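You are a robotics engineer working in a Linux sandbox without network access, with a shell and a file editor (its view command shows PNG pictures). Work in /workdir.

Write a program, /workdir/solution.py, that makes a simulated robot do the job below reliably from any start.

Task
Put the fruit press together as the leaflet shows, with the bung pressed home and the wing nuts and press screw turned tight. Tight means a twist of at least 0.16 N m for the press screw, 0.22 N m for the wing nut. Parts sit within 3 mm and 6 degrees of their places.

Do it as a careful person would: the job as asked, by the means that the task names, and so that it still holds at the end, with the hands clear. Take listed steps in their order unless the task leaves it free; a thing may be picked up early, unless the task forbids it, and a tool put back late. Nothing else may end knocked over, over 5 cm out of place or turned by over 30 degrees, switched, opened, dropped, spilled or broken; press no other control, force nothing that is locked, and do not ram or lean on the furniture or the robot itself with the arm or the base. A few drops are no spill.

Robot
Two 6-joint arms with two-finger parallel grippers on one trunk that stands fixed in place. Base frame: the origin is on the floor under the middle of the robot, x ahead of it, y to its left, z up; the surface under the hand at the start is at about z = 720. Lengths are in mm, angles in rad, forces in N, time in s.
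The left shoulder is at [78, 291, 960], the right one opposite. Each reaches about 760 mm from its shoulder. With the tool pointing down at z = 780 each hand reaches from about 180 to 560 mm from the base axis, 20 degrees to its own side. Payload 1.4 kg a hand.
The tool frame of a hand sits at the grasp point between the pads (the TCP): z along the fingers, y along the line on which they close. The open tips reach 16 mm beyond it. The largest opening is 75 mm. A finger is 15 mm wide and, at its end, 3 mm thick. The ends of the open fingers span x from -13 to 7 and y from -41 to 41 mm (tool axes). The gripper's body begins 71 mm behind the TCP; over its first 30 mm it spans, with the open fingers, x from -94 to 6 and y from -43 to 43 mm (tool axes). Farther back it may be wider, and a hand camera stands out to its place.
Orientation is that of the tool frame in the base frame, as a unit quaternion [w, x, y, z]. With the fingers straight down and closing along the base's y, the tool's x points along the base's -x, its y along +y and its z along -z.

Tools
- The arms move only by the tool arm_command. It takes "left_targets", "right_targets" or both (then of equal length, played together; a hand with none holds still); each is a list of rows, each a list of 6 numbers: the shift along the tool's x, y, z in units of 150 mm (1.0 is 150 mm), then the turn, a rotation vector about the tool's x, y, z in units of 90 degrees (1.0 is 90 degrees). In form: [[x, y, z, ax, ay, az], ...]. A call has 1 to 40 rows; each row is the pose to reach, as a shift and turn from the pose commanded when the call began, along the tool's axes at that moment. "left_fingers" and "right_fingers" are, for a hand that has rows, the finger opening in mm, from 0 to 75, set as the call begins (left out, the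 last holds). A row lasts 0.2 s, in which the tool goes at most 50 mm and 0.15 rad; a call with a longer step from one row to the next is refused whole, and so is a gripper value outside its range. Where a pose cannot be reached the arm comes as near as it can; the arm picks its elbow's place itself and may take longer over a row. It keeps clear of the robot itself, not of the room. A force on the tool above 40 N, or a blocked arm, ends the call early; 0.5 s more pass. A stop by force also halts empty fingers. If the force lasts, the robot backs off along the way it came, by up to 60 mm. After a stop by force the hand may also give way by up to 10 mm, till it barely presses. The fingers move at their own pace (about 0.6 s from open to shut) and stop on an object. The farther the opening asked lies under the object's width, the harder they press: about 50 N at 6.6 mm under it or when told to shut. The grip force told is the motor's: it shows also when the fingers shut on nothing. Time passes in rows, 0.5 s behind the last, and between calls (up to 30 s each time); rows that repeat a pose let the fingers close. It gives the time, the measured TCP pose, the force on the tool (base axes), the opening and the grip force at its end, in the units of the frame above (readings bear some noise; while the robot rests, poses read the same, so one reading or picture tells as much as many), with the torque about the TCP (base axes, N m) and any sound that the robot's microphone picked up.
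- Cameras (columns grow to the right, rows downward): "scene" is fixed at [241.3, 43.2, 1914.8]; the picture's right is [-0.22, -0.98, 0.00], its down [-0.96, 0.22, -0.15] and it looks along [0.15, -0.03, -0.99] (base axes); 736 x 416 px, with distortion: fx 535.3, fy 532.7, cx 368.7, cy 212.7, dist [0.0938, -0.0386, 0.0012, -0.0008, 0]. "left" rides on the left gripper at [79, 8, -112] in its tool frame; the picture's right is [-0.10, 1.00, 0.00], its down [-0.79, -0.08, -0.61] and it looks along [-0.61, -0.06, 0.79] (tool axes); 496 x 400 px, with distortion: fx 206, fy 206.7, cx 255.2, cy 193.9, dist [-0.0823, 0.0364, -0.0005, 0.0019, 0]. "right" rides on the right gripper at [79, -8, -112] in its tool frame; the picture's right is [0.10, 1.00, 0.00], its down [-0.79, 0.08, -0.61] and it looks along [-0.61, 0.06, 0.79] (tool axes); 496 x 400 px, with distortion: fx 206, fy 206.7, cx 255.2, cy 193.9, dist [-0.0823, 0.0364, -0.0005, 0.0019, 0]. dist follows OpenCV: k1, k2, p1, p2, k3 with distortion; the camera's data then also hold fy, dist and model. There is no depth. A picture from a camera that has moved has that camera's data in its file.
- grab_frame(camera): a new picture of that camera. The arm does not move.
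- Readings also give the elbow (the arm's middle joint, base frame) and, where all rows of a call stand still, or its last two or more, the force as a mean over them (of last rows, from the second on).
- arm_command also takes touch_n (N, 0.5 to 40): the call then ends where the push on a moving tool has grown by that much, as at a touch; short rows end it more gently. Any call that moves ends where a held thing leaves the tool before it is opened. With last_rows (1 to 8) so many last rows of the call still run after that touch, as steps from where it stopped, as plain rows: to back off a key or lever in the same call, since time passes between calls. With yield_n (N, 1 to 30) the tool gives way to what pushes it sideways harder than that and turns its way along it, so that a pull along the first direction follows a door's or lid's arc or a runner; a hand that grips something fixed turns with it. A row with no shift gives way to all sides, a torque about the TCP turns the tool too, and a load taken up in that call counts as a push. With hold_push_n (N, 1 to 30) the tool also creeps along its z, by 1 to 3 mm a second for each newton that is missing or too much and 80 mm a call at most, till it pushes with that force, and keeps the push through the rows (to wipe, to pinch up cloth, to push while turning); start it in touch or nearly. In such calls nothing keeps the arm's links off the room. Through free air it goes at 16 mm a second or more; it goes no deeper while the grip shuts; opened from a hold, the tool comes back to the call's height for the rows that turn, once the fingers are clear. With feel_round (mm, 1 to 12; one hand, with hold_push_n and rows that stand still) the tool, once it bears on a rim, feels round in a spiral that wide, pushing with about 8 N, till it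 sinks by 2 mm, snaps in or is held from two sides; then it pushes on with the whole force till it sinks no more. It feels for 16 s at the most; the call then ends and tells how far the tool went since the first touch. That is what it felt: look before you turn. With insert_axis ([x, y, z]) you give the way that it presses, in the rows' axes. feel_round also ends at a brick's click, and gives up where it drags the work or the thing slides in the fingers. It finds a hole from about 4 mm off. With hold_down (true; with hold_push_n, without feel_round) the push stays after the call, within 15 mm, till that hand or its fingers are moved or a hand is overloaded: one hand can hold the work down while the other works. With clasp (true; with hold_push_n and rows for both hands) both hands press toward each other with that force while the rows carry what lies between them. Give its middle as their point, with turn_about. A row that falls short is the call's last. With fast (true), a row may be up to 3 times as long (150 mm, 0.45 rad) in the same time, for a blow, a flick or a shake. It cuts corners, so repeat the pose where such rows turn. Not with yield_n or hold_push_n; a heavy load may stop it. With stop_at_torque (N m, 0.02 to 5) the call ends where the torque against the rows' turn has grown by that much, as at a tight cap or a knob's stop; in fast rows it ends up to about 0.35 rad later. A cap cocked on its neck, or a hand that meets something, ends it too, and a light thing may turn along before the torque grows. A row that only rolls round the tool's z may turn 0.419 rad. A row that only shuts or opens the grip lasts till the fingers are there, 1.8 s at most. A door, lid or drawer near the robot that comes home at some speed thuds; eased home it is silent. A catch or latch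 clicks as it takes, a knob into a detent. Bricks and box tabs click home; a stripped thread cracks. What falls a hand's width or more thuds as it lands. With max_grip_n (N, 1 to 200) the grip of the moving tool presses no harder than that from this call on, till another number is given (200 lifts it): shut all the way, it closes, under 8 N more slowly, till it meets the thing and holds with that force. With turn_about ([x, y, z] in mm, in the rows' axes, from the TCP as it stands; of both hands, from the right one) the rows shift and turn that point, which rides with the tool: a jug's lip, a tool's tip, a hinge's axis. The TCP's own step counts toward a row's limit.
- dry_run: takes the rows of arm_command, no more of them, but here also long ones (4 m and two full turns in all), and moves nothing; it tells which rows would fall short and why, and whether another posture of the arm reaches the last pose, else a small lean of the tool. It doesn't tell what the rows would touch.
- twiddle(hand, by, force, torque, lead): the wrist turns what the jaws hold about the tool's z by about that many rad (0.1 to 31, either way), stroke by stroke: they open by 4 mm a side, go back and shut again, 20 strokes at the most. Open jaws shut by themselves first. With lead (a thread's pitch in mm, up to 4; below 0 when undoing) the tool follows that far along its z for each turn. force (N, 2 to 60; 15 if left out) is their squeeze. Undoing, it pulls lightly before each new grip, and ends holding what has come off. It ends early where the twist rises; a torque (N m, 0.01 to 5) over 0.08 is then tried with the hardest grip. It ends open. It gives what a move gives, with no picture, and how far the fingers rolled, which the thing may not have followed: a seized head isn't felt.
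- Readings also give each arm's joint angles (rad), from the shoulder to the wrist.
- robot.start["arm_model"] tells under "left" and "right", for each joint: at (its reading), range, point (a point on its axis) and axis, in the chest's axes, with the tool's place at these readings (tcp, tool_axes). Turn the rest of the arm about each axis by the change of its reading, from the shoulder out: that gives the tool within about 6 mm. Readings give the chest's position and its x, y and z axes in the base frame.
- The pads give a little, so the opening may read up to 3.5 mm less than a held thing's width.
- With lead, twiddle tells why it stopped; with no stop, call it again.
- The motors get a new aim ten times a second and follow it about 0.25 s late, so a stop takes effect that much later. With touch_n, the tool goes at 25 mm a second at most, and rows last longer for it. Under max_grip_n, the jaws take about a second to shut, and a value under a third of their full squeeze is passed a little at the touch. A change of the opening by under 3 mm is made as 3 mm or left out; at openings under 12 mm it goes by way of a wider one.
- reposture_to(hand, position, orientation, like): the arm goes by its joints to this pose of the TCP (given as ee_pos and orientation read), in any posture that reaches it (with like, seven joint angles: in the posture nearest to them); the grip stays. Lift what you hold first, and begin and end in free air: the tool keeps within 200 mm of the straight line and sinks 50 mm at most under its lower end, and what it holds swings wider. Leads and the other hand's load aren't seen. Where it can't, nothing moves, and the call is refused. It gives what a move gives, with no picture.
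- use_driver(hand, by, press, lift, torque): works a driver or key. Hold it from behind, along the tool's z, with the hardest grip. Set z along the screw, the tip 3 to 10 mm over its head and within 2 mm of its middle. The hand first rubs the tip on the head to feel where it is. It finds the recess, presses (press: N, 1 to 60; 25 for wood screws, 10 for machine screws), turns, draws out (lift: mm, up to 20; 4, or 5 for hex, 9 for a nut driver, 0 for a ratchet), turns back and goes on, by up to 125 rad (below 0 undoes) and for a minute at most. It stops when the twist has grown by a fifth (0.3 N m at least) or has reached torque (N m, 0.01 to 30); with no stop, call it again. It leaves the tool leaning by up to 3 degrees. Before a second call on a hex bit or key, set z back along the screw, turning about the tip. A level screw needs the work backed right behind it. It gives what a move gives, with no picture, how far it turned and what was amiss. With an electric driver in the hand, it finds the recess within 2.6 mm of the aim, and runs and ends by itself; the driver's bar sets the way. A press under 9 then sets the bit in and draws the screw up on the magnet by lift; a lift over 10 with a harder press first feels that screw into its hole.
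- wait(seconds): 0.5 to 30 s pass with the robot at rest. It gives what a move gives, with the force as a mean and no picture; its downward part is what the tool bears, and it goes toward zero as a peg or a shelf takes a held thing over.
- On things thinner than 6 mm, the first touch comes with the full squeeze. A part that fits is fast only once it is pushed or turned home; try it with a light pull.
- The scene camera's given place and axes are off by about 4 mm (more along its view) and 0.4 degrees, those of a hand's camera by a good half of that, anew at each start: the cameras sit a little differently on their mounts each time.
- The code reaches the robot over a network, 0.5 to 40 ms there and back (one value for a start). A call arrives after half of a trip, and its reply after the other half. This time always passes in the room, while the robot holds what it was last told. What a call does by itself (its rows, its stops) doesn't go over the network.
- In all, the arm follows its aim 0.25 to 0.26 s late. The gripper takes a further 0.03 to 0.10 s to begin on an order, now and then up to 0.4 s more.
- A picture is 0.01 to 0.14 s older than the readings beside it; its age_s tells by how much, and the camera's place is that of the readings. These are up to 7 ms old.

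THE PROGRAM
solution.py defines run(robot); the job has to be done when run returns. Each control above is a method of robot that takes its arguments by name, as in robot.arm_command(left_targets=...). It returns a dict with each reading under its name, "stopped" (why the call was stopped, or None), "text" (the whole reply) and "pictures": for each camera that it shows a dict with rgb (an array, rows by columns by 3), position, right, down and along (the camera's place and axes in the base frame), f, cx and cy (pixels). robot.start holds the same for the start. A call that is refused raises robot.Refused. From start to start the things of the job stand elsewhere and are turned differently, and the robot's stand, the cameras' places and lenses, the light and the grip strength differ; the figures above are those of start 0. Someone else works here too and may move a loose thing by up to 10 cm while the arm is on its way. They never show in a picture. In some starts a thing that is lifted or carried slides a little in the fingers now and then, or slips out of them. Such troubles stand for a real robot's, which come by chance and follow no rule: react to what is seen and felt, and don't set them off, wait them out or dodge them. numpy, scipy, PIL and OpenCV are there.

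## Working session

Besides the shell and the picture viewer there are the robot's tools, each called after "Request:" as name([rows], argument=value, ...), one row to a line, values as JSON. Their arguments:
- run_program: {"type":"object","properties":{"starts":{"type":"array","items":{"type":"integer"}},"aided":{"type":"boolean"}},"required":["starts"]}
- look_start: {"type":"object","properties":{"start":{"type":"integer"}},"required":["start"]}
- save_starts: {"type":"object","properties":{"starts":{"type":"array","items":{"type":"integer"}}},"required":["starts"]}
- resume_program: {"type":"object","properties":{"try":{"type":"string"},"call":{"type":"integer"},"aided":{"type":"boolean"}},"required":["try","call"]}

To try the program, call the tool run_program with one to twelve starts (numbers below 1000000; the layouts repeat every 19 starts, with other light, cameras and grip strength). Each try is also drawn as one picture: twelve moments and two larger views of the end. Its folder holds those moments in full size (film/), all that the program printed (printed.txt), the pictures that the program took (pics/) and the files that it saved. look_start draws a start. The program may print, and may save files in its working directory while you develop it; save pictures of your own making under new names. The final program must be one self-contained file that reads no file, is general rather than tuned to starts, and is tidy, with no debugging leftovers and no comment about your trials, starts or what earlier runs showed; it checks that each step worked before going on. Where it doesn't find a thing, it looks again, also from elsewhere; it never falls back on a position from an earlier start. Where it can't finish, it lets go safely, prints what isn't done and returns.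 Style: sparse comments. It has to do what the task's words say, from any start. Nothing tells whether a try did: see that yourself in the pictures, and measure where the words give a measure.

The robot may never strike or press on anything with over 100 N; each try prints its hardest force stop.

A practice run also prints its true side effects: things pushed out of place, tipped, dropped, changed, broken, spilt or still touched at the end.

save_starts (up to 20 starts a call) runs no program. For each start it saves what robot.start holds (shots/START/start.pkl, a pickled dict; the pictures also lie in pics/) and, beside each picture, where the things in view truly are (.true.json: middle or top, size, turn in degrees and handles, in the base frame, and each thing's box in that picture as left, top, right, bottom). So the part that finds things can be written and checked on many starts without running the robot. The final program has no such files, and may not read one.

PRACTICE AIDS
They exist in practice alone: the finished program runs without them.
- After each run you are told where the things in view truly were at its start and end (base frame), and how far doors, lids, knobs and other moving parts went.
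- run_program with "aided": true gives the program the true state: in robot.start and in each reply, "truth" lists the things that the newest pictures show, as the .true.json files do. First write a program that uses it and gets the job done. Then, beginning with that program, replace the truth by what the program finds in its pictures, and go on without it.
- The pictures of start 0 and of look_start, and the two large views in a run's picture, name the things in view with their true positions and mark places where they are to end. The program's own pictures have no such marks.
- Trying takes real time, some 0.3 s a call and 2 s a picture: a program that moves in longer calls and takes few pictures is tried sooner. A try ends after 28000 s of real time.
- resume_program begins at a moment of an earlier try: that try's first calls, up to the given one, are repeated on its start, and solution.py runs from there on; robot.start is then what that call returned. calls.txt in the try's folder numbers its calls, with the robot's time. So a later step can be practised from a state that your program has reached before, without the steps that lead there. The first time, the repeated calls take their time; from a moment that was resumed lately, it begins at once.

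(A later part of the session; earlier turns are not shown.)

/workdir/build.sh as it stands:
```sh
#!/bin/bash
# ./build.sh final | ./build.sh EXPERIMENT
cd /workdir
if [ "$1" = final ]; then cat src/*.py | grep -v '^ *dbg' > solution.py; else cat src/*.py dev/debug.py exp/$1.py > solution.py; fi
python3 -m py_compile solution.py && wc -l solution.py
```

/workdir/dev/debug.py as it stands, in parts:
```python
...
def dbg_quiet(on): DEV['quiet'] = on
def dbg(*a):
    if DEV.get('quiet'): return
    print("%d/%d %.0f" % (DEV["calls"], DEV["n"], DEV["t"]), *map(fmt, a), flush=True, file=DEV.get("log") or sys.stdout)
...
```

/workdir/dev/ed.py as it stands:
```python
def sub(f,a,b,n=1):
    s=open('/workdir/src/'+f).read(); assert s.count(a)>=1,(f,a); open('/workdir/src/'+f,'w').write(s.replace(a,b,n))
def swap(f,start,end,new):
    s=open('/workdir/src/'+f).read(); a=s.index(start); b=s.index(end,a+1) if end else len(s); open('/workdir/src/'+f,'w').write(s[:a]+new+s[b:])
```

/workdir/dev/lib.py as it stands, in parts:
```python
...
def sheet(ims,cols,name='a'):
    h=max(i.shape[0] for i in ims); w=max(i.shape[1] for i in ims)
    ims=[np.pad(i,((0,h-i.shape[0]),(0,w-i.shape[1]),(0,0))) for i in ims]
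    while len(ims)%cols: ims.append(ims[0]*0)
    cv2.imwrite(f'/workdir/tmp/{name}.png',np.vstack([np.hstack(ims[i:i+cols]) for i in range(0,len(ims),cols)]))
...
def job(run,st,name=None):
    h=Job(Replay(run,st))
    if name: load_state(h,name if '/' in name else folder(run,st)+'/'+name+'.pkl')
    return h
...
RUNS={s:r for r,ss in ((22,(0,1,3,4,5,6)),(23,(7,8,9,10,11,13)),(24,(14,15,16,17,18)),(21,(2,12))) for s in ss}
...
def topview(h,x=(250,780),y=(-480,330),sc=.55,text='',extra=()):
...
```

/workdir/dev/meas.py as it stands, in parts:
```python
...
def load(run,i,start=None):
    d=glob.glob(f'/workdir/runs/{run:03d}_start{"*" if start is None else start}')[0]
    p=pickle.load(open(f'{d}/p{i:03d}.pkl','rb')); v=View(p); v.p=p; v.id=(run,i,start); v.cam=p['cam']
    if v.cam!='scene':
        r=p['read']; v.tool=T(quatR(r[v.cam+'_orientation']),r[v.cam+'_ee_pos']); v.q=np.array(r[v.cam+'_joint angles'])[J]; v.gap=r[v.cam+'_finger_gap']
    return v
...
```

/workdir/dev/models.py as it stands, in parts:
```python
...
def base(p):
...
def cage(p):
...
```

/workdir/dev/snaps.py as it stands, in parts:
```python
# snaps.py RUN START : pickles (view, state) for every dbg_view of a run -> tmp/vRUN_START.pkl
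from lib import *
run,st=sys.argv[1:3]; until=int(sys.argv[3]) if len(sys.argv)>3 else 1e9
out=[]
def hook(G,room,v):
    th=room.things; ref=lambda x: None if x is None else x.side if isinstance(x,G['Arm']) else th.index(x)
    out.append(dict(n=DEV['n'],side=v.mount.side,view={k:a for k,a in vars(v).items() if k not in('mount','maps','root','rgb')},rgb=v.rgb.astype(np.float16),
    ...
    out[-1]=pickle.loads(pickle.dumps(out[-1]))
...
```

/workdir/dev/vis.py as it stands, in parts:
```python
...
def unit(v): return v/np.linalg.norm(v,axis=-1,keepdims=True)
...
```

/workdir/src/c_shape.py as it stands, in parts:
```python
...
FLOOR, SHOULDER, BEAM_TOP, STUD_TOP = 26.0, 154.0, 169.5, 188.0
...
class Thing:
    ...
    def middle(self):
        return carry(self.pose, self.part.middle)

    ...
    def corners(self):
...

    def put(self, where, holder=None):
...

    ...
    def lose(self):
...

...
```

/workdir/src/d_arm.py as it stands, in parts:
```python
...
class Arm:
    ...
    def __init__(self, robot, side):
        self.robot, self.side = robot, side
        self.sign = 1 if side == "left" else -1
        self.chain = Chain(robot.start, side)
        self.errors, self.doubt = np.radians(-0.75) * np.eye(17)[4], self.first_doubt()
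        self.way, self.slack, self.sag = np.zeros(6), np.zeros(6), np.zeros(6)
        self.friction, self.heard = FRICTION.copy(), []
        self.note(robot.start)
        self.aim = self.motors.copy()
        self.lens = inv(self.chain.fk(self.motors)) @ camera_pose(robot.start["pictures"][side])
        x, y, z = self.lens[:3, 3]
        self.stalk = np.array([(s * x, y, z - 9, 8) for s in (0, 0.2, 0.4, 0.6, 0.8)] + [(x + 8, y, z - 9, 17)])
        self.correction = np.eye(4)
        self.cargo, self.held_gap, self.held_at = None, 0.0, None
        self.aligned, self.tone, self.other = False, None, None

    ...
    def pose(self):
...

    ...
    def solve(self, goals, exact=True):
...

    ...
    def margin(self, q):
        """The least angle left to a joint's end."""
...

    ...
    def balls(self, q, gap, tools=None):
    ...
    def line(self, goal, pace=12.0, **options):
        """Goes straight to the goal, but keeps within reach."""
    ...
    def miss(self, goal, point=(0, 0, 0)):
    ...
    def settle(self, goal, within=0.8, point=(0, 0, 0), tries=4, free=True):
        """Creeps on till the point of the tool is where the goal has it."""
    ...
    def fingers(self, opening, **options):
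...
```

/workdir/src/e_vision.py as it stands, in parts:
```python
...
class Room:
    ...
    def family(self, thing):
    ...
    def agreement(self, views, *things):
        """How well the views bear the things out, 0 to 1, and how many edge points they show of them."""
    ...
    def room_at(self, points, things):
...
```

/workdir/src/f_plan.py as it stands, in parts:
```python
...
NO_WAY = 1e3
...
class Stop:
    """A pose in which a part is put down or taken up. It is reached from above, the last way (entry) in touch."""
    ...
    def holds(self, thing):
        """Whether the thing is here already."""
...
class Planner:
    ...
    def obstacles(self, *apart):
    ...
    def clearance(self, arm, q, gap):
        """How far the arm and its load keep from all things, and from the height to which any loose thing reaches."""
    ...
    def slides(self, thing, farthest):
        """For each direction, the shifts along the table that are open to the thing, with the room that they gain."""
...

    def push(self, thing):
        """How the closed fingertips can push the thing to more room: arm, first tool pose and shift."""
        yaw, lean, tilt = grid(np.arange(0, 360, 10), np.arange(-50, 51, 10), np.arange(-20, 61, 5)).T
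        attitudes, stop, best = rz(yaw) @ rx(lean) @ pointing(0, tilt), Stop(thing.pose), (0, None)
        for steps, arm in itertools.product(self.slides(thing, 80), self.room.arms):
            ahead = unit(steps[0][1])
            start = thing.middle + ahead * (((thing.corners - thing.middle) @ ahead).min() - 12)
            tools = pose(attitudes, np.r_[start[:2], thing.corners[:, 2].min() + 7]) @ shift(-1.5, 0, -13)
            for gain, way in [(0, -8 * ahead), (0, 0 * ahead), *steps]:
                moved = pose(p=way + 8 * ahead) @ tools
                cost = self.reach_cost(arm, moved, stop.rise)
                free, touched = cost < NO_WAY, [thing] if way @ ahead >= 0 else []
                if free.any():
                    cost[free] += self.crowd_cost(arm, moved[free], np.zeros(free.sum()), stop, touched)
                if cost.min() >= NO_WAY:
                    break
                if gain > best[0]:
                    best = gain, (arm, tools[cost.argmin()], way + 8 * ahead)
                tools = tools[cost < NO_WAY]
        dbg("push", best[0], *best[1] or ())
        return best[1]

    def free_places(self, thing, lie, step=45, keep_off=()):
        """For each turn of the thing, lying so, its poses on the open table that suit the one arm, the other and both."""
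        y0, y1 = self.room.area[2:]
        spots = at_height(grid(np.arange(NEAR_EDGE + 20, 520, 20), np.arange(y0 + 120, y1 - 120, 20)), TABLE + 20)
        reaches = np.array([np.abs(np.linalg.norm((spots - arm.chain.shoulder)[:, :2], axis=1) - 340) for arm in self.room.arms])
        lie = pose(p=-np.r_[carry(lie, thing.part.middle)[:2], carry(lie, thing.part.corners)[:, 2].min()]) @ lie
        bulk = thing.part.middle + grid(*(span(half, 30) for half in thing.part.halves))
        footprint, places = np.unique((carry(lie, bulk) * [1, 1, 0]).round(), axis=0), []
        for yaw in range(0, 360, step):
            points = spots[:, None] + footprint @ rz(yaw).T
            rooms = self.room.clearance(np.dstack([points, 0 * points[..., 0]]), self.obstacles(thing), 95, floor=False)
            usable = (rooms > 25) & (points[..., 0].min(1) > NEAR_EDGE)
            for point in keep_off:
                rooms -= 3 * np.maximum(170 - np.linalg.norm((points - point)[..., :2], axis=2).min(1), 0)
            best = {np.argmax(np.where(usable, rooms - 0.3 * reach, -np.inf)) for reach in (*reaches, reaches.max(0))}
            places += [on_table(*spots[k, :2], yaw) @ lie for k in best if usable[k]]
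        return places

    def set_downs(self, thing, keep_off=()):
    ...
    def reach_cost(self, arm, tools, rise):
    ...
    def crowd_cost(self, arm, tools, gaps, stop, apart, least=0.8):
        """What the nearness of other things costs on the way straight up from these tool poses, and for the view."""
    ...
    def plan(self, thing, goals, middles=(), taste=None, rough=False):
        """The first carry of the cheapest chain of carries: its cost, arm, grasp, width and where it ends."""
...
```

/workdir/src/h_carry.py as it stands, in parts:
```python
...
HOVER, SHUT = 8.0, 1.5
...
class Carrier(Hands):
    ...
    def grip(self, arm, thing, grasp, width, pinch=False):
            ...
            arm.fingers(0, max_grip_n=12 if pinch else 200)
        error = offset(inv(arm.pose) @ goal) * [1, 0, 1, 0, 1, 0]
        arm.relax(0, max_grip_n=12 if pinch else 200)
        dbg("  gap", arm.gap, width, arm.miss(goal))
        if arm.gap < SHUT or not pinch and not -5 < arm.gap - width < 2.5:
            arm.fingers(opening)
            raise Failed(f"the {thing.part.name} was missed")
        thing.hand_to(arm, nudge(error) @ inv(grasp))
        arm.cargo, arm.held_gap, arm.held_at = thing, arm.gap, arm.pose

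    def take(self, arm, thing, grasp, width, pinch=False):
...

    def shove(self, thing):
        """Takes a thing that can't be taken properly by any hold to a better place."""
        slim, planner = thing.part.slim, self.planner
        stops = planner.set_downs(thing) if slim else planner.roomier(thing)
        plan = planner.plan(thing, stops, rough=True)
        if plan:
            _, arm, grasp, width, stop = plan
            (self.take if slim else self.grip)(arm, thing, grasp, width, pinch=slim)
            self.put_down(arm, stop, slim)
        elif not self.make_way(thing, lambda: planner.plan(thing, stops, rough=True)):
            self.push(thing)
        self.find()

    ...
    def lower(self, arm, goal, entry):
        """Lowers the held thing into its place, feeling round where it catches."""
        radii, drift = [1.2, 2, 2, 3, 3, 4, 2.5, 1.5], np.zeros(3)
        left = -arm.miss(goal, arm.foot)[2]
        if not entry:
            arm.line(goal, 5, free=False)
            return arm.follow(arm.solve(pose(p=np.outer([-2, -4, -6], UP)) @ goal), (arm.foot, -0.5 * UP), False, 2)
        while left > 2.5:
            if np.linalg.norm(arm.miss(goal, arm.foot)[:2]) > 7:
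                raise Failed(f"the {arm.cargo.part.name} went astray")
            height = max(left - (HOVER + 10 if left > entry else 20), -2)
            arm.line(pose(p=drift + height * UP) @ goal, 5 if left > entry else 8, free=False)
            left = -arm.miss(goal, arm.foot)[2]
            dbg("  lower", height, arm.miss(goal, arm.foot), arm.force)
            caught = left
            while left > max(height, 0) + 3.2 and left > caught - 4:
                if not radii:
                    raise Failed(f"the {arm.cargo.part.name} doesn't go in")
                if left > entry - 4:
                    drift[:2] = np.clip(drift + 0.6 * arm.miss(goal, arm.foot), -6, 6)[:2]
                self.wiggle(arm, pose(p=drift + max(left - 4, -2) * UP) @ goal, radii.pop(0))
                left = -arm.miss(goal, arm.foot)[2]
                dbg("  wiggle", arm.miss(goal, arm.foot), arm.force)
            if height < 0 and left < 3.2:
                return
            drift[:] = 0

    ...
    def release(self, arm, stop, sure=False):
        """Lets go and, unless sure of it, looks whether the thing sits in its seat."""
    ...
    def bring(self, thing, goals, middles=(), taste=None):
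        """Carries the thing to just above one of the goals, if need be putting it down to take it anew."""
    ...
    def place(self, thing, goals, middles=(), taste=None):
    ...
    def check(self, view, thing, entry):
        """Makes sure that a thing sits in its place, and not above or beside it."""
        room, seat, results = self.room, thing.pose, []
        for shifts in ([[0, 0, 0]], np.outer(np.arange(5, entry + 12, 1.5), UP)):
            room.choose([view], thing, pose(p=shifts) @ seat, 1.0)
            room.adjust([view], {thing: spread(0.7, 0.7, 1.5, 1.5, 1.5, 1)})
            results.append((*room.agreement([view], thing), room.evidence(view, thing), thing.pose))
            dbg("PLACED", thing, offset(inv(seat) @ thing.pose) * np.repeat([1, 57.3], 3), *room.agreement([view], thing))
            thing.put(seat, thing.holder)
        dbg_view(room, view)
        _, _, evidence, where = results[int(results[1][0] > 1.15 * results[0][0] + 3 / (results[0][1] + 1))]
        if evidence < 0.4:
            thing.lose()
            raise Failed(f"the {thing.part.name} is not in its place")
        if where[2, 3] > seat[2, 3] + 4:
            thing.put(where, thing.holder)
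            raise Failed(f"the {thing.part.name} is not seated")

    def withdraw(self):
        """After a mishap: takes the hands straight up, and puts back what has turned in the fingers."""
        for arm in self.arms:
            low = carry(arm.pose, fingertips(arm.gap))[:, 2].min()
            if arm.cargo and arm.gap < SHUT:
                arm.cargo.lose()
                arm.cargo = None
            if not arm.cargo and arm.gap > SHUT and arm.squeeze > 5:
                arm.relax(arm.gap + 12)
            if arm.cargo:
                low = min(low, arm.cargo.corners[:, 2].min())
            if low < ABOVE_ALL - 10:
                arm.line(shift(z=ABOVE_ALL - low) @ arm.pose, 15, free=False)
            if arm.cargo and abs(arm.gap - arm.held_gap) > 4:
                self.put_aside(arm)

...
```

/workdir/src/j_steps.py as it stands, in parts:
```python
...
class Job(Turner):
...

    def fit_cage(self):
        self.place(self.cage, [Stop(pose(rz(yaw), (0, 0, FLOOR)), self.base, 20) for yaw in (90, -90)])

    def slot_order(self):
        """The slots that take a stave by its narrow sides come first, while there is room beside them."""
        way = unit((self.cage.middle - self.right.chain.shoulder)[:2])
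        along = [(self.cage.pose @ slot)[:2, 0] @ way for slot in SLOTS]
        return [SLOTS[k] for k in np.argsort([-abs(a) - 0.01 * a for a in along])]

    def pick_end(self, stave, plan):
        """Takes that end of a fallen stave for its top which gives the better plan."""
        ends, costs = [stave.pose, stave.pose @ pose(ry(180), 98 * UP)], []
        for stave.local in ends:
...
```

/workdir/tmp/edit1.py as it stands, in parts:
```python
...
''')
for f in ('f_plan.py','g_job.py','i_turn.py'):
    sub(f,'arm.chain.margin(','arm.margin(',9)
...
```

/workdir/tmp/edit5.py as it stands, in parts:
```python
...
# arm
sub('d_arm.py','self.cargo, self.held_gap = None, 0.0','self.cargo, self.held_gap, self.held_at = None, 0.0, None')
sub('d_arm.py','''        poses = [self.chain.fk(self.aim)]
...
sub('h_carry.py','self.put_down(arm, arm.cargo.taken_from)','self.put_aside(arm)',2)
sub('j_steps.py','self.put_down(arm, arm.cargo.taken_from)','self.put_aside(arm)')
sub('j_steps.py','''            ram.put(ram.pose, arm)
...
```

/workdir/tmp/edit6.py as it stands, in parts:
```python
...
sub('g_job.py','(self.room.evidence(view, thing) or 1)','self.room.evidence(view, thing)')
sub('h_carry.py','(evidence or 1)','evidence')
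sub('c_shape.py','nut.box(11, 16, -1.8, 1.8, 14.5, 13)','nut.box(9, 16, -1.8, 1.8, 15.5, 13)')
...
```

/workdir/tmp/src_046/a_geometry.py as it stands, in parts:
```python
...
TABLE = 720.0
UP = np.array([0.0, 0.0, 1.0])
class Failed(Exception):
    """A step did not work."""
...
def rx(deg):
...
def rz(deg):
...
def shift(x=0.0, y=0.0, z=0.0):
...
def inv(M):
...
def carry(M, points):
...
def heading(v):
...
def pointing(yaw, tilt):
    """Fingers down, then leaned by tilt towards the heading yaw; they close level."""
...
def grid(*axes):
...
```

```bash
cd /workdir; cat > tmp/e.py <<'EOF'
from ed import *
sub('j_steps.py','''    def fit_cage(self):
        self.place(self.cage, [Stop(pose(rz(yaw), (0, 0, FLOOR)), self.base, 20) for yaw in (90, -90)])
''','''    def fit_cage(self):
        """Takes the cage down a little off centre, to clear the bung, and then onto the pins."""
        goals = [Stop(pose(rz(yaw), (0, 0, FLOOR)), self.base, 25) for yaw in (90, -90)]
        arm, stop, goal = self.bring(self.cage, goals)
        aside = pose(p=3.5 * self.base.pose[:3, 0]) @ goal
        arm.settle(shift(z=stop.entry + HOVER) @ aside, 0.7, arm.foot)
        arm.line(shift(z=20) @ aside, 5, free=False)
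        arm.settle(shift(z=20) @ goal, 0.7, arm.foot, 2, free=False)
        dbg("  past bung", arm.miss(goal, arm.foot))
        self.lower(arm, goal, 17)
        self.release(arm, stop)
''')
sub('h_carry.py','''        """Lowers the held thing into its place, feeling round where it catches."""''','''        """Lowers the held thing into its place, feeling round where it catches, or at least till it can be let go."""''')
sub('h_carry.py','''                if not radii:
                    raise''','''                if not radii and left < entry - 8:
                    return
                if not radii:
                    raise''')
sub('h_carry.py','''            results.append((*room.agreement([view], thing), room.evidence(view, thing), thing.pose))
''','''            fit, count = room.agreement([view], *room.family(thing.holder))
            results.append((*room.agreement([view], thing), fit * (count + 3), room.evidence(view, thing), thing.pose))
''')
sub('h_carry.py','''        _, _, evidence, where = results[int(results[1][0] > 1.15 * results[0][0] + 3 / (results[0][1] + 1))]
''','''        (fit, count, hits, *seated), (high_fit, _, high_hits, *raised) = results
        dbg("  hits", hits, high_hits)
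        evidence, where = raised if high_fit > 1.15 * fit + 3 / (count + 1) and high_hits > hits + 1 else seated
''')
sub('h_carry.py','''        arm.cargo, arm.held_gap, arm.held_at = thing, arm.gap, arm.pose
''','''        arm.cargo, arm.held_gap, arm.held_at, arm.mishaps = thing, arm.gap, arm.pose, 0
''')
sub('d_arm.py','''self.cargo, self.held_gap, self.held_at = None, 0.0, None''','''self.cargo, self.held_gap, self.held_at, self.mishaps = None, 0.0, None, 0''')
sub('h_carry.py','''and puts back what has turned in the fingers."""''','''and puts down what is badly held."""''')
sub('h_carry.py','''            if arm.cargo and abs(arm.gap - arm.held_gap) > 4:
''','''            arm.mishaps += 1
            if arm.cargo and (abs(arm.gap - arm.held_gap) > 4 or arm.mishaps > 3):
''')
EOF
PYTHONPATH=dev python3 tmp/e.py; ./build.sh e1; cat dev/lib.py; cat dev/t61.py dev/t62.py
```

```text
2713 solution.py
import sys,glob,pickle,os,time
os.environ['OMP_NUM_THREADS']=os.environ['OPENBLAS_NUM_THREADS']='1'
for f in sorted(glob.glob('/workdir/src/*.py'))+['/workdir/dev/debug.py']: exec(compile(open(f).read(),f,'exec'))
DEV['dir']='/workdir/tmp'
def sheet(ims,cols,name='a'):
    h=max(i.shape[0] for i in ims); w=max(i.shape[1] for i in ims)
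    ims=[np.pad(i,((0,h-i.shape[0]),(0,w-i.shape[1]),(0,0))) for i in ims]
    while len(ims)%cols: ims.append(ims[0]*0)
    cv2.imwrite(f'/workdir/tmp/{name}.png',np.vstack([np.hstack(ims[i:i+cols]) for i in range(0,len(ims),cols)]))
class End(BaseException): pass
def folder(run,start='*'): return glob.glob(f'/workdir/runs/{int(run):03d}_start{start}')[0]
class Replay:
    class Refused(Exception): pass
    def __init__(s,run,start='*',until=1e9):
        s.f=open(folder(run,start)+'/tape.pkl','rb'); s.start=pickle.load(s.f); s.until=until; DEV.update(n=0,calls=0,t=0.)
    def __getattr__(s,name):
        def call(**k):
            if DEV['calls']>=s.until: raise End('until')
            try: n,_,r=pickle.load(s.f)
            except EOFError: raise End('tape out')
            if n!=name: raise End(f'diverged at {DEV["calls"]}: {name} for {n}')
            DEV['calls']+=1; DEV['n']+=name=='grab_frame'; DEV['t']=r.get('time',DEV['t']); return r
        return call
def tape(run,start='*'):
    f=open(folder(run,start)+'/tape.pkl','rb'); out=[('start',{},pickle.load(f))]
    while True:
        try: out.append(pickle.load(f))
        except EOFError: return out
def plot(curves,w=260,h=260,dots=True,title=''):
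    im=np.full((h,w,3),255,np.uint8); A=np.vstack([np.c_[x,y] for x,y in curves]); lo,hi=A.min(0),A.max(0); hi=hi+1e-6
    f=lambda x,y: np.int32((np.c_[x,y]-lo)/(hi-lo)*[w-20,-(h-34)]+[10,h-16])
    if lo[1]<0<hi[1]: cv2.polylines(im,[f([lo[0],hi[0]],[0,0])],False,(200,200,200))
    for (x,y),c in zip(curves,itertools.cycle([(200,0,0),(0,0,220),(0,150,0),(0,150,200),(150,0,150),(0,0,0)])):
        if dots!='only': cv2.polylines(im,[f(x,y)],False,c,1,cv2.LINE_AA)
        if dots:
            for p in f(x,y): cv2.circle(im,tuple(p),1,c,-1)
    cv2.putText(im,'%s y %.2f..%.2f'%(title,lo[1],hi[1]),(2,12),0,.4,(0,0,0)); cv2.putText(im,'x %.2f..%.2f'%(lo[0],hi[0]),(2,h-3),0,.4,(0,0,0)); return im
import io,contextlib,types
def replay(run,st,until=1e9,hook=None):
    """Runs the run's own solution.py on its tape; returns its module namespace with ['H']."""
    G={}; exec(compile(open(folder(run,st)+'/solution.py').read(),'sol','exec'),G)
    R=Replay(run,st,until); G['DEV']=DEV; DEV['log']=io.StringIO(); G['Tap']=lambda r:r; G['save_state']=lambda h,*a:G.update(H=h)
    G['dbg_view']=lambda room,v,text='': hook and hook(G,room,v)
    try: G['run'](R)
    except (End,Exception) as e: print("replay end:",e)
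    DEV['log']=None; return G
def job(run,st,name=None):
    h=Job(Replay(run,st))
    if name: load_state(h,name if '/' in name else folder(run,st)+'/'+name+'.pkl')
    return h
def snaps(run,st):
    """Yields (n, job, view) with the state as it was at each dbg_view."""
    f=f'/workdir/tmp/v{run}_{st}.pkl'
    if not os.path.exists(f): os.system(f'cd /workdir/dev; python3 snaps.py {run} {st} >/dev/null')
    h=job(run,st); th=h.room.things; ref=lambda x: None if x is None else getattr(h,x) if isinstance(x,str) else th[x]
    for s in pickle.load(open(f,'rb')):
        for t,(l,o) in zip(th,s['things']): t.local,t.holder=l,ref(o)
        h.room.area=WORK_AREA[:2]+around(h.base.middle,510)[2:]
        for a,d in zip(h.arms,s['arms']): vars(a).update(d); a.cargo=ref(a.cargo)
        v=View.__new__(View); vars(v).update(s['view']); v.mount=getattr(h,s['side']); v.maps={}; v.rgb=s['rgb'].astype(np.float32); v.root=np.sqrt(v.rgb+10); v.n=s['n']
        yield s['n'],h,v
RUNS={s:r for r,ss in ((22,(0,1,3,4,5,6)),(23,(7,8,9,10,11,13)),(24,(14,15,16,17,18)),(21,(2,12))) for s in ss}
def assemble(h):
    b=h.base; h.strainer.put(b.pose@shift(z=FLOOR),b); h.cage.put(b.pose@pose(rz(90),(0,0,FLOOR)),b)
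    for s,slot in zip(h.staves,SLOTS): s.put(h.cage.pose@slot,h.cage)
    h.ram.put(b.pose@shift(z=FLOOR+20),b); h.beam.put(b.pose@pose(rz(90),(0,0,SHOULDER)),b); h.bung.put(b.pose@shift(DRAIN,0,FLOOR-7.2),b)
def topview(h,x=(250,780),y=(-480,330),sc=.55,text='',extra=()):
    im=np.full((int((x[1]-x[0])*sc),int((y[1]-y[0])*sc),3),235,np.uint8)
    f=lambda P: np.int32(np.c_[(y[1]-P[:,1])*sc,(x[1]-P[:,0])*sc]*8)
    col=dict(steel=(170,170,170),cream=(255,60,60),brown=(60,90,130),wood=(90,170,220),red=(40,40,200),brass=(0,160,0),black=(0,0,0))
    S=[(carry(t.pose,s),t) for t in h.room.known() for s in t.part.solids]
    for P,t in sorted(S,key=lambda a:a[0][:,2].max()+1000*(a[1].part.size<30)):
        c=col[t.part.colour] if t is not h.leaflet else (200,220,220)
        if t is h.base and P[:,2].max()<TABLE+18: c=(120,120,200)
        if t is h.base and P[:,2].max()>TABLE+36: c=(70,70,70)
        if t is h.base and 18<P[:,2].max()-TABLE<27: cv2.polylines(im,[cv2.convexHull(f(P))],True,c,1,cv2.LINE_AA,3); continue
        cv2.fillConvexPoly(im,cv2.convexHull(f(P)),c,cv2.LINE_AA,3)
    for P,c in extra: cv2.polylines(im,[f(np.array(P))],False,c,1,cv2.LINE_AA,3)
    cv2.putText(im,str(text),(3,16),0,.6,(0,0,0),2); return im
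from lib import *
st=17; h=job(RUNS[st],st,'/workdir/tmp/survey%d.pkl'%st); t0=time.time(); P=h.planner
for _ in range(4):
    r=P.push(h.bung); print(time.time()-t0)
    if not r: break
    h.bung.put(pose(p=r[2]-6*unit(r[2]))@h.bung.pose); dbg(h.bung,h.bung.middle,tilt_of(r[1]))
    if P.plan(h.bung,P.set_downs(h.bung),rough=True): break
print('--')
p0=h.bung.pose
for x,y in ((600,45),(605,30),(610,45),(615,60),(620,60),(600,20)):
    row=[]
    for yaw in (0,30,60,90,120,150):
        h.bung.put(on_table(x,y,yaw)@h.bung.part.rests[0][0]); dbg_quiet(True)
        row.append('x' if h.room.room_at(carry(h.bung.pose,h.bung.part.points),[h.base])<0 else 'P' if P.plan(h.bung,P.set_downs(h.bung),rough=True) else 'p' if P.push(h.bung) else '-')
    print(x,y,row)
from lib import *
st=17; h=job(RUNS[st],st,'/workdir/tmp/survey%d.pkl'%st); t0=time.time(); P=h.planner
h.cage.local=None
print([(s[-1][1].round(),round(s[-1][0],1)) for s in P.slides(h.bung,80)], h.room.room_at(carry(h.bung.pose,h.bung.part.points),[h.base]))
for _ in range(4):
    r=P.push(h.bung); print(time.time()-t0)
    if not r: break
    h.bung.put(pose(p=r[2]-4*unit(r[2]))@h.bung.pose); dbg(h.bung,h.bung.middle,tilt_of(r[1]))
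    if P.plan(h.bung,P.set_downs(h.bung),rough=True): break
```

```bash
cd /workdir; cat > tmp/e.py <<'EOF'
from ed import *
sub('j_steps.py','''        arm, stop, goal = self.bring(self.cage, goals)
''','''        if any(goal.holds(self.cage) for goal in goals):
            return
        arm, stop, goal = self.bring(self.cage, goals)
''')
EOF
PYTHONPATH=dev python3 tmp/e.py; cd dev; cat > t63.py <<'EOF'
from lib import *
st=17; h=job(RUNS[st],st,'/workdir/tmp/survey%d.pkl'%st)
print(h.bung, h.bung.middle, h.base, h.leaflet)
sheet([topview(h,sc=1.5)],1)
EOF
python3 t63.py; ls ../shots/17 ../shots/36 2>/dev/null; cat ../shots/17/pics/*scene.true.json 2>/dev/null | python3 -c "
import json,sys
d=json.load(sys.stdin)
for t in (d if isinstance(d,list) else d.get('things',d)): print(str(t)[:200])" | grep -v stave
```

```text
<lib.Thing object at 0x7fa10e763750> [593.25  78.42 729.03] <lib.Thing object at 0x7fa10e7a2710> <lib.Thing object at 0x7fa10e763b50>
../shots/17:
pics
start.pkl
{'name': 'strainer disc', 'centre': [385.0, 473.0, 730.0], 'size': [90.0, 86.0, 20.0], 'yaw': -127.0, 'tilt': 0, 'foot_top_z': [720.0, 740.0], 'box': [292, 324, 338, 365]}
{'name': 'basket cage', 'centre': [528.0, 244.0, 756.0], 'size': [164.0, 134.0, 72.0], 'yaw': 131.0, 'tilt': 0, 'foot_top_z': [720.0, 792.0], 'box': [293, 214, 348, 275]}
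{'name': 'press ram', 'centre': [347.0, 200.0, 764.0], 'size': [91.0, 91.0, 88.0], 'yaw': -1.0, 'tilt': 0, 'foot_top_z': [720.0, 808.0], 'box': [375, 235, 413, 279]}
{'name': 'cross beam', 'centre': [367.0, 12.0, 733.0], 'size': [232.0, 32.0, 26.0], 'yaw': -85.0, 'tilt': 0, 'foot_top_z': [720.0, 746.0], 'box': [401, 196, 436, 249]}
```

View /workdir/tmp/a.png

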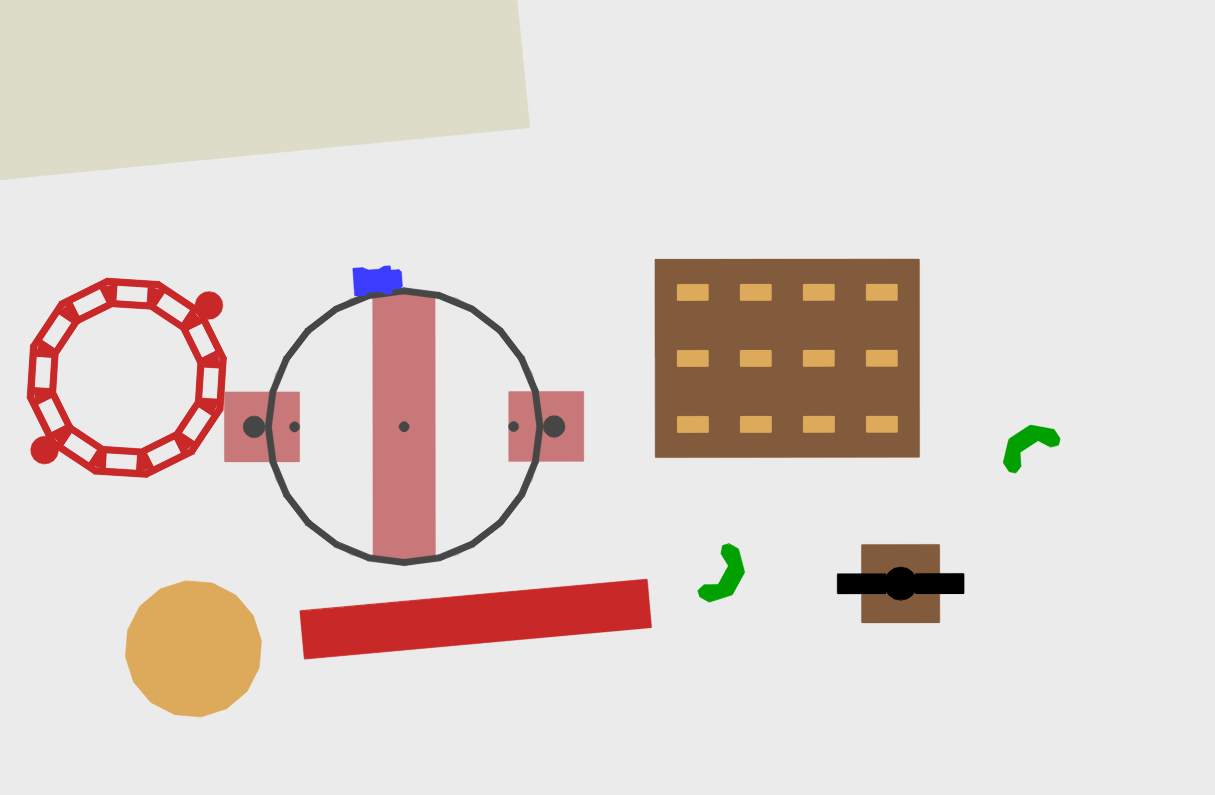

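```bash
cd /workdir/dev; cat > t64.py <<'EOF'
from lib import *
st=17; h=job(RUNS[st],st,'/workdir/tmp/survey%d.pkl'%st); P=h.planner
h.cage.local=None
yaw,lean,tilt=grid(np.arange(-180,180,10),np.arange(-60,61,10),np.arange(-30,71,5)).T
A=rz(yaw)@rx(lean)@pointing(0,tilt); arm=h.left
for y in range(120,10,-12):
    row=[]
    for x in (590,595,600,605,610,615,620):
        T=pose(A,[x,y,TABLE+8])@shift(-1.5,0,-13)
        q=arm.solve(T,exact=False); ok=arm.margin(q)>0.07
        b=arm.balls(q[ok],np.zeros(ok.sum()),T[ok]); b=np.delete(b,np.s_[-13:-8],1)
        r=h.room.clearance(b,P.obstacles(h.bung),20)
        k=r.argmax(); row.append('%4.1f(%4d %3d %3d)'%(r[k],yaw[ok][k],lean[ok][k],tilt[ok][k]))
    print(y,*row)
EOF
time python3 t64.py
```

```text
120  4.9(  60 -10   0)  4.9(  70 -10   0)  4.9(  70 -10   0)  4.9(  80 -10   0)  4.9(  80 -10   0)  4.9(  90 -10   0)  4.7( -90  20   0)
108  4.6(  20 -60   0)  4.7(  40 -20   0)  4.9(  70 -10   0)  4.9(  80 -10   0)  4.9(  90 -10   0)  4.9(  90 -10   0)  4.7( -90  20   0)
96  4.3(  10 -60   0)  4.6(  20 -60   0)  4.7(  40 -20   0)  4.9(  80 -10   0)  4.9(  90 -10   0)  4.7(  50 -20   0)  4.7(  60 -20   0)
84  1.0( -80 -10  50)  3.8(   0 -60  10)  4.2(  20 -30   5)  4.6(  30 -30   0)  4.7(  50 -20   0)  4.7(  60 -20   0)  4.7(  60 -20   0)
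72 -3.7( -40 -60  45)  1.0( -20 -60  25)  2.8( -30 -50  35)  4.5(  20 -40   0)  4.5(  30 -50   0)  4.7(  60 -20   0)  4.7(  60 -20   0)
60 -5.3(   0 -20  15) -3.0(  20 -50  -5)  0.0(  40 -50 -20)  3.9(  30 -50 -10)  4.5(  20 -50   0)  4.5(  20 -50   0)  4.7(  60 -20   0)
48 -5.2( -60  10  25) -4.6( -10   0  25) -1.1(  20 -50  -5)  2.7(  10 -50   5)  4.3(  10 -50   5)  4.6(  20 -60   0)  4.7(  70 -20   0)
36 -4.9( -10   0  25) -5.1(  30 -20  15) -3.2( -10 -30  20)  1.0( -10 -40  20)  4.4(  20 -60  -5)  4.5(  20 -50   0)  4.7(  70 -20   0)
24 -5.0(  30 -20  10) -4.9(  10 -10  30) -3.1(   0 -60  10) -0.4(-120  20  25)  2.8(-120  20  20)  4.7(  70 -20   0)  4.7(  80 -20   0)
12 -4.9(  20 -10  35) -3.3(-120  20  30) -1.0( -30 -20  30)  2.6( -30 -10  30)  4.7(  70 -20   0)  4.7(  80 -20   0)  4.6(  50 -30   0)
real	0m25.892s
user	0m24.740s
sys	0m1.105s
```

```bash
cd /workdir; cp -r src tmp/src_before_rake; cat > tmp/e.py <<'EOF'
from ed import *
swap('f_plan.py','    def push(self, thing):','    def free_places(','''    def rakes(self, thing, stave):
        """How an upright stave can shift the thing to more room, best first: its first pose and its way."""
        options, others = [], self.obstacles(thing, stave)
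        for steps, aside in itertools.product(self.slides(thing, 96), (0, -4, 4, -7, 7)):
            ahead = unit(steps[0][1])
            start = thing.middle + ahead * (((thing.corners - thing.middle) @ ahead).min() - 13)
            start = pose(rz(heading(ahead)), np.r_[start[:2], thing.corners[:, 2].min() + 2]) @ shift(y=aside)
            for gain, way in [(0, -8 * ahead), (0, 0 * ahead), *steps]:
                if self.room.room_at(carry(start, stave.part.points) + way + 8 * ahead, others) < 2.5:
                    break
                options.append((gain - 0.2 * abs(aside), start, way + 8 * ahead))
        return [option[1:] for option in sorted(options, key=lambda option: -option[0]) if option[0] > 4]

''')
EOF
PYTHONPATH=dev python3 tmp/e.py; cd dev; cat > t65.py <<'EOF'
from lib import *
st=17; h=job(RUNS[st],st,'/workdir/tmp/survey%d.pkl'%st); P=h.planner; t0=time.time()
R=P.rakes(h.bung,h.staves[0]); print(len(R),time.time()-t0)
dbg_quiet(True)
for start,way in R[:25]:
    stop=Stop(inv(h.base.pose)@start,h.base,36)
    def taste(arm,tools): return P.reach_cost(arm,pose(p=way)@tools,stop.rise)
    t0=time.time()
    plans=[P.plan(s,[stop],(),taste) for s in h.staves[::4]+h.staves[3::4]]
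    p2=P.plan(h.staves[0],[stop],P.set_downs(h.staves[0]),taste)
    p0=h.bung.pose; h.bung.put(pose(p=way-8*unit(way))@p0); pin=P.plan(h.bung,P.set_downs(h.bung),rough=True); m=h.bung.middle; h.bung.put(p0)
    print(start[:2,3].round(),way[:2].round(),m[:2].round(),[p and (round(p[0],1),p[1].side[0]) for p in plans+[p2]],'pinch',pin and round(pin[0],1),round(time.time()-t0,1))
EOF
time python3 t65.py
```

```text
6 0.1362159252166748
[592. 109.] [ 23. -85.] [614.   1.] [(np.float64(4.4), 'r'), (np.float64(4.4), 'r'), None, None, None, None, (np.float64(4.0), 'r')] pinch 4.1 1.6
[592. 109.] [ 25. -93.] [616.  -7.] [(np.float64(4.4), 'r'), (np.float64(4.4), 'r'), None, None, None, None, (np.float64(4.0), 'r')] pinch 3.7 1.5
[592. 109.] [  27. -100.] [618. -14.] [(np.float64(4.4), 'r'), (np.float64(4.4), 'r'), None, None, None, None, (np.float64(4.0), 'r')] pinch 3.9 1.5
[592. 109.] [ 21. -77.] [612.   9.] [(np.float64(4.4), 'r'), (np.float64(4.4), 'r'), None, None, None, None, (np.float64(4.0), 'r')] pinch 4.6 1.6
[592. 109.] [ 19. -70.] [610.  17.] [(np.float64(3.5), 'l'), (np.float64(4.4), 'r'), None, None, None, None, (np.float64(3.5), 'l')] pinch 4.5 1.2
[592. 109.] [ 17. -62.] [608.  24.] [(np.float64(3.2), 'l'), (np.float64(4.4), 'r'), None, None, None, None, (np.float64(3.2), 'l')] pinch 5.1 1.1
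real	0m9.205s
user	0m9.060s
sys	0m0.067s
```

```bash
cd /workdir; cat > tmp/e.py <<'EOF'
from ed import *
swap('f_plan.py','    def rakes(self, thing, stave):','    def free_places(','''    def rakes(self, thing, stave):
        """How an upright stave can shift the thing to more room, best first: its first pose and its way."""
        options, others = [], self.obstacles(thing, stave)
        for steps, aside in itertools.product(self.slides(thing, 96), (0, -4, 4, -7, 7)):
            ahead = unit(steps[0][1])
            start = thing.middle + ahead * (((thing.corners - thing.middle) @ ahead).min() - 13)
            start = pose(rz(heading(ahead)), np.r_[start[:2], thing.corners[:, 2].min() + 3]) @ shift(y=aside)
            for gain, way in [(0, -8 * ahead), (0, 0 * ahead), *steps]:
                if self.room.room_at(carry(start, stave.part.points) + way + 8 * ahead, others) < 2.5:
                    break
                options.append((gain - 0.2 * abs(aside), start, way + 8 * ahead))
        return [option[1:] for option in sorted(options, key=lambda option: -option[0]) if option[0] > 4]

    def way_cost(self, stop, way, arm, tools):
        """What it costs to go on along the table from these tool poses."""
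        cost = np.zeros(len(tools))
        for moved in (pose(p=way) @ tools, pose(p=way / 2) @ tools):
            cost += self.reach_cost(arm, moved, stop.rise)
            free = cost < NO_WAY
            if free.any():
                cost[free] += self.crowd_cost(arm, moved[free], np.full(free.sum(), 20), stop, [])
        return cost

''')
swap('h_carry.py','    def push(self, thing):','    def shove(','''    def rake(self, thing):
        """Pushes a thing along the table with a stave. It has to be looked for afterwards."""
        staves = sorted((stave for stave in self.staves if stave.holder is self.rack),
                        key=lambda stave: np.linalg.norm(stave.middle - self.base.middle))
        for stave, (start, way) in ((stave, rake) for stave in staves[:4] for rake in self.planner.rakes(thing, stave)[:8]):
            stop, pocket = Stop(inv(self.base.pose) @ start, self.base, 36), Stop(stave.local, self.rack, 25)
            taste = functools.partial(self.planner.way_cost, stop, way)
            if self.planner.plan(stave, [stop], (), taste):
                break
        else:
            raise Failed(f"no way to take the {thing.part.name}")
        dbg("RAKE", start, way)
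        arm, stop, goal = self.bring(stave, [stop], (), taste)
        self.lower(arm, goal, stop.entry)
        arm.line(pose(p=way) @ goal, 5, free=False)
        dbg("  raked", arm.miss(pose(p=way) @ goal, arm.foot))
        arm.line(pose(p=stop.rise * UP - 8 * unit(way)) @ arm.pose, 12, free=False)
        thing.put(pose(p=way) @ thing.pose)
        thing.lose()
        self.place(stave, [pocket])

''')
sub('h_carry.py','self.push(thing)','self.rake(thing)')
EOF
PYTHONPATH=dev python3 tmp/e.py; head -20 src/a_geometry.py; cat exp/e9.py
```

```text
"""Assembles the fruit press: bung, strainer, cage, staves, ram, beam, wing nuts, press screw."""
import contextlib
import itertools

import cv2
import numpy as np
from scipy.spatial import ConvexHull
from scipy.spatial.transform import Rotation

TABLE = 720.0
UP = np.array([0.0, 0.0, 1.0])


class Failed(Exception):
    """A step did not work."""


# ---------------------------------------------------------------- geometry

def turn(w):

def run(robot):
    h=Job(Tap(robot)); h.survey(); dbg_save(h,'survey'); carry_on(h,-1,('staves',))
```

```bash
cd /workdir; grep -n 'def rake\|def rakes\|def way_cost\|self.rake(\|def push' src/*.py; grep -q functools src/a_geometry.py || sed -i 's/^import itertools$/import functools\nimport itertools/' src/a_geometry.py; head -6 src/a_geometry.py
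./build.sh e1; cd dev; cat > t66.py <<'EOF'
from lib import *
st=17; h=job(RUNS[st],st,'/workdir/tmp/survey%d.pkl'%st); t0=time.time()
class Halt(BaseException): pass
def bring(thing,goals,middles=(),taste=None): print('bring',thing.part.name,thing.middle.round(),time.time()-t0); raise Halt
h.bring=bring
try: h.shove(h.bung)
except Halt: pass
EOF
python3 t66.py
```

```text
src/f_plan.py:159:    def rakes(self, thing, stave):
src/f_plan.py:172:    def way_cost(self, stop, way, arm, tools):
src/h_carry.py:100:    def rake(self, thing):
src/h_carry.py:131:            self.rake(thing)
"""Assembles the fruit press: bung, strainer, cage, staves, ram, beam, wing nuts, press screw."""
import contextlib
import functools
import itertools

import cv2
2719 solution.py
25/11 40 plan stave 6.18 carries 1 right tilts (hd 90 tilt 60) (hd 15 tilt 60) width 10 to [592.2 109.4 723.0 yaw -75.0 slant 0.0]
25/11 40 RAKE [592.2 109.4 723.0 yaw -75.0 slant 0.0] [ 22.78 -85.     0.  ]
bring stave [ 497. -132.  773.] 1.5329501628875732
```

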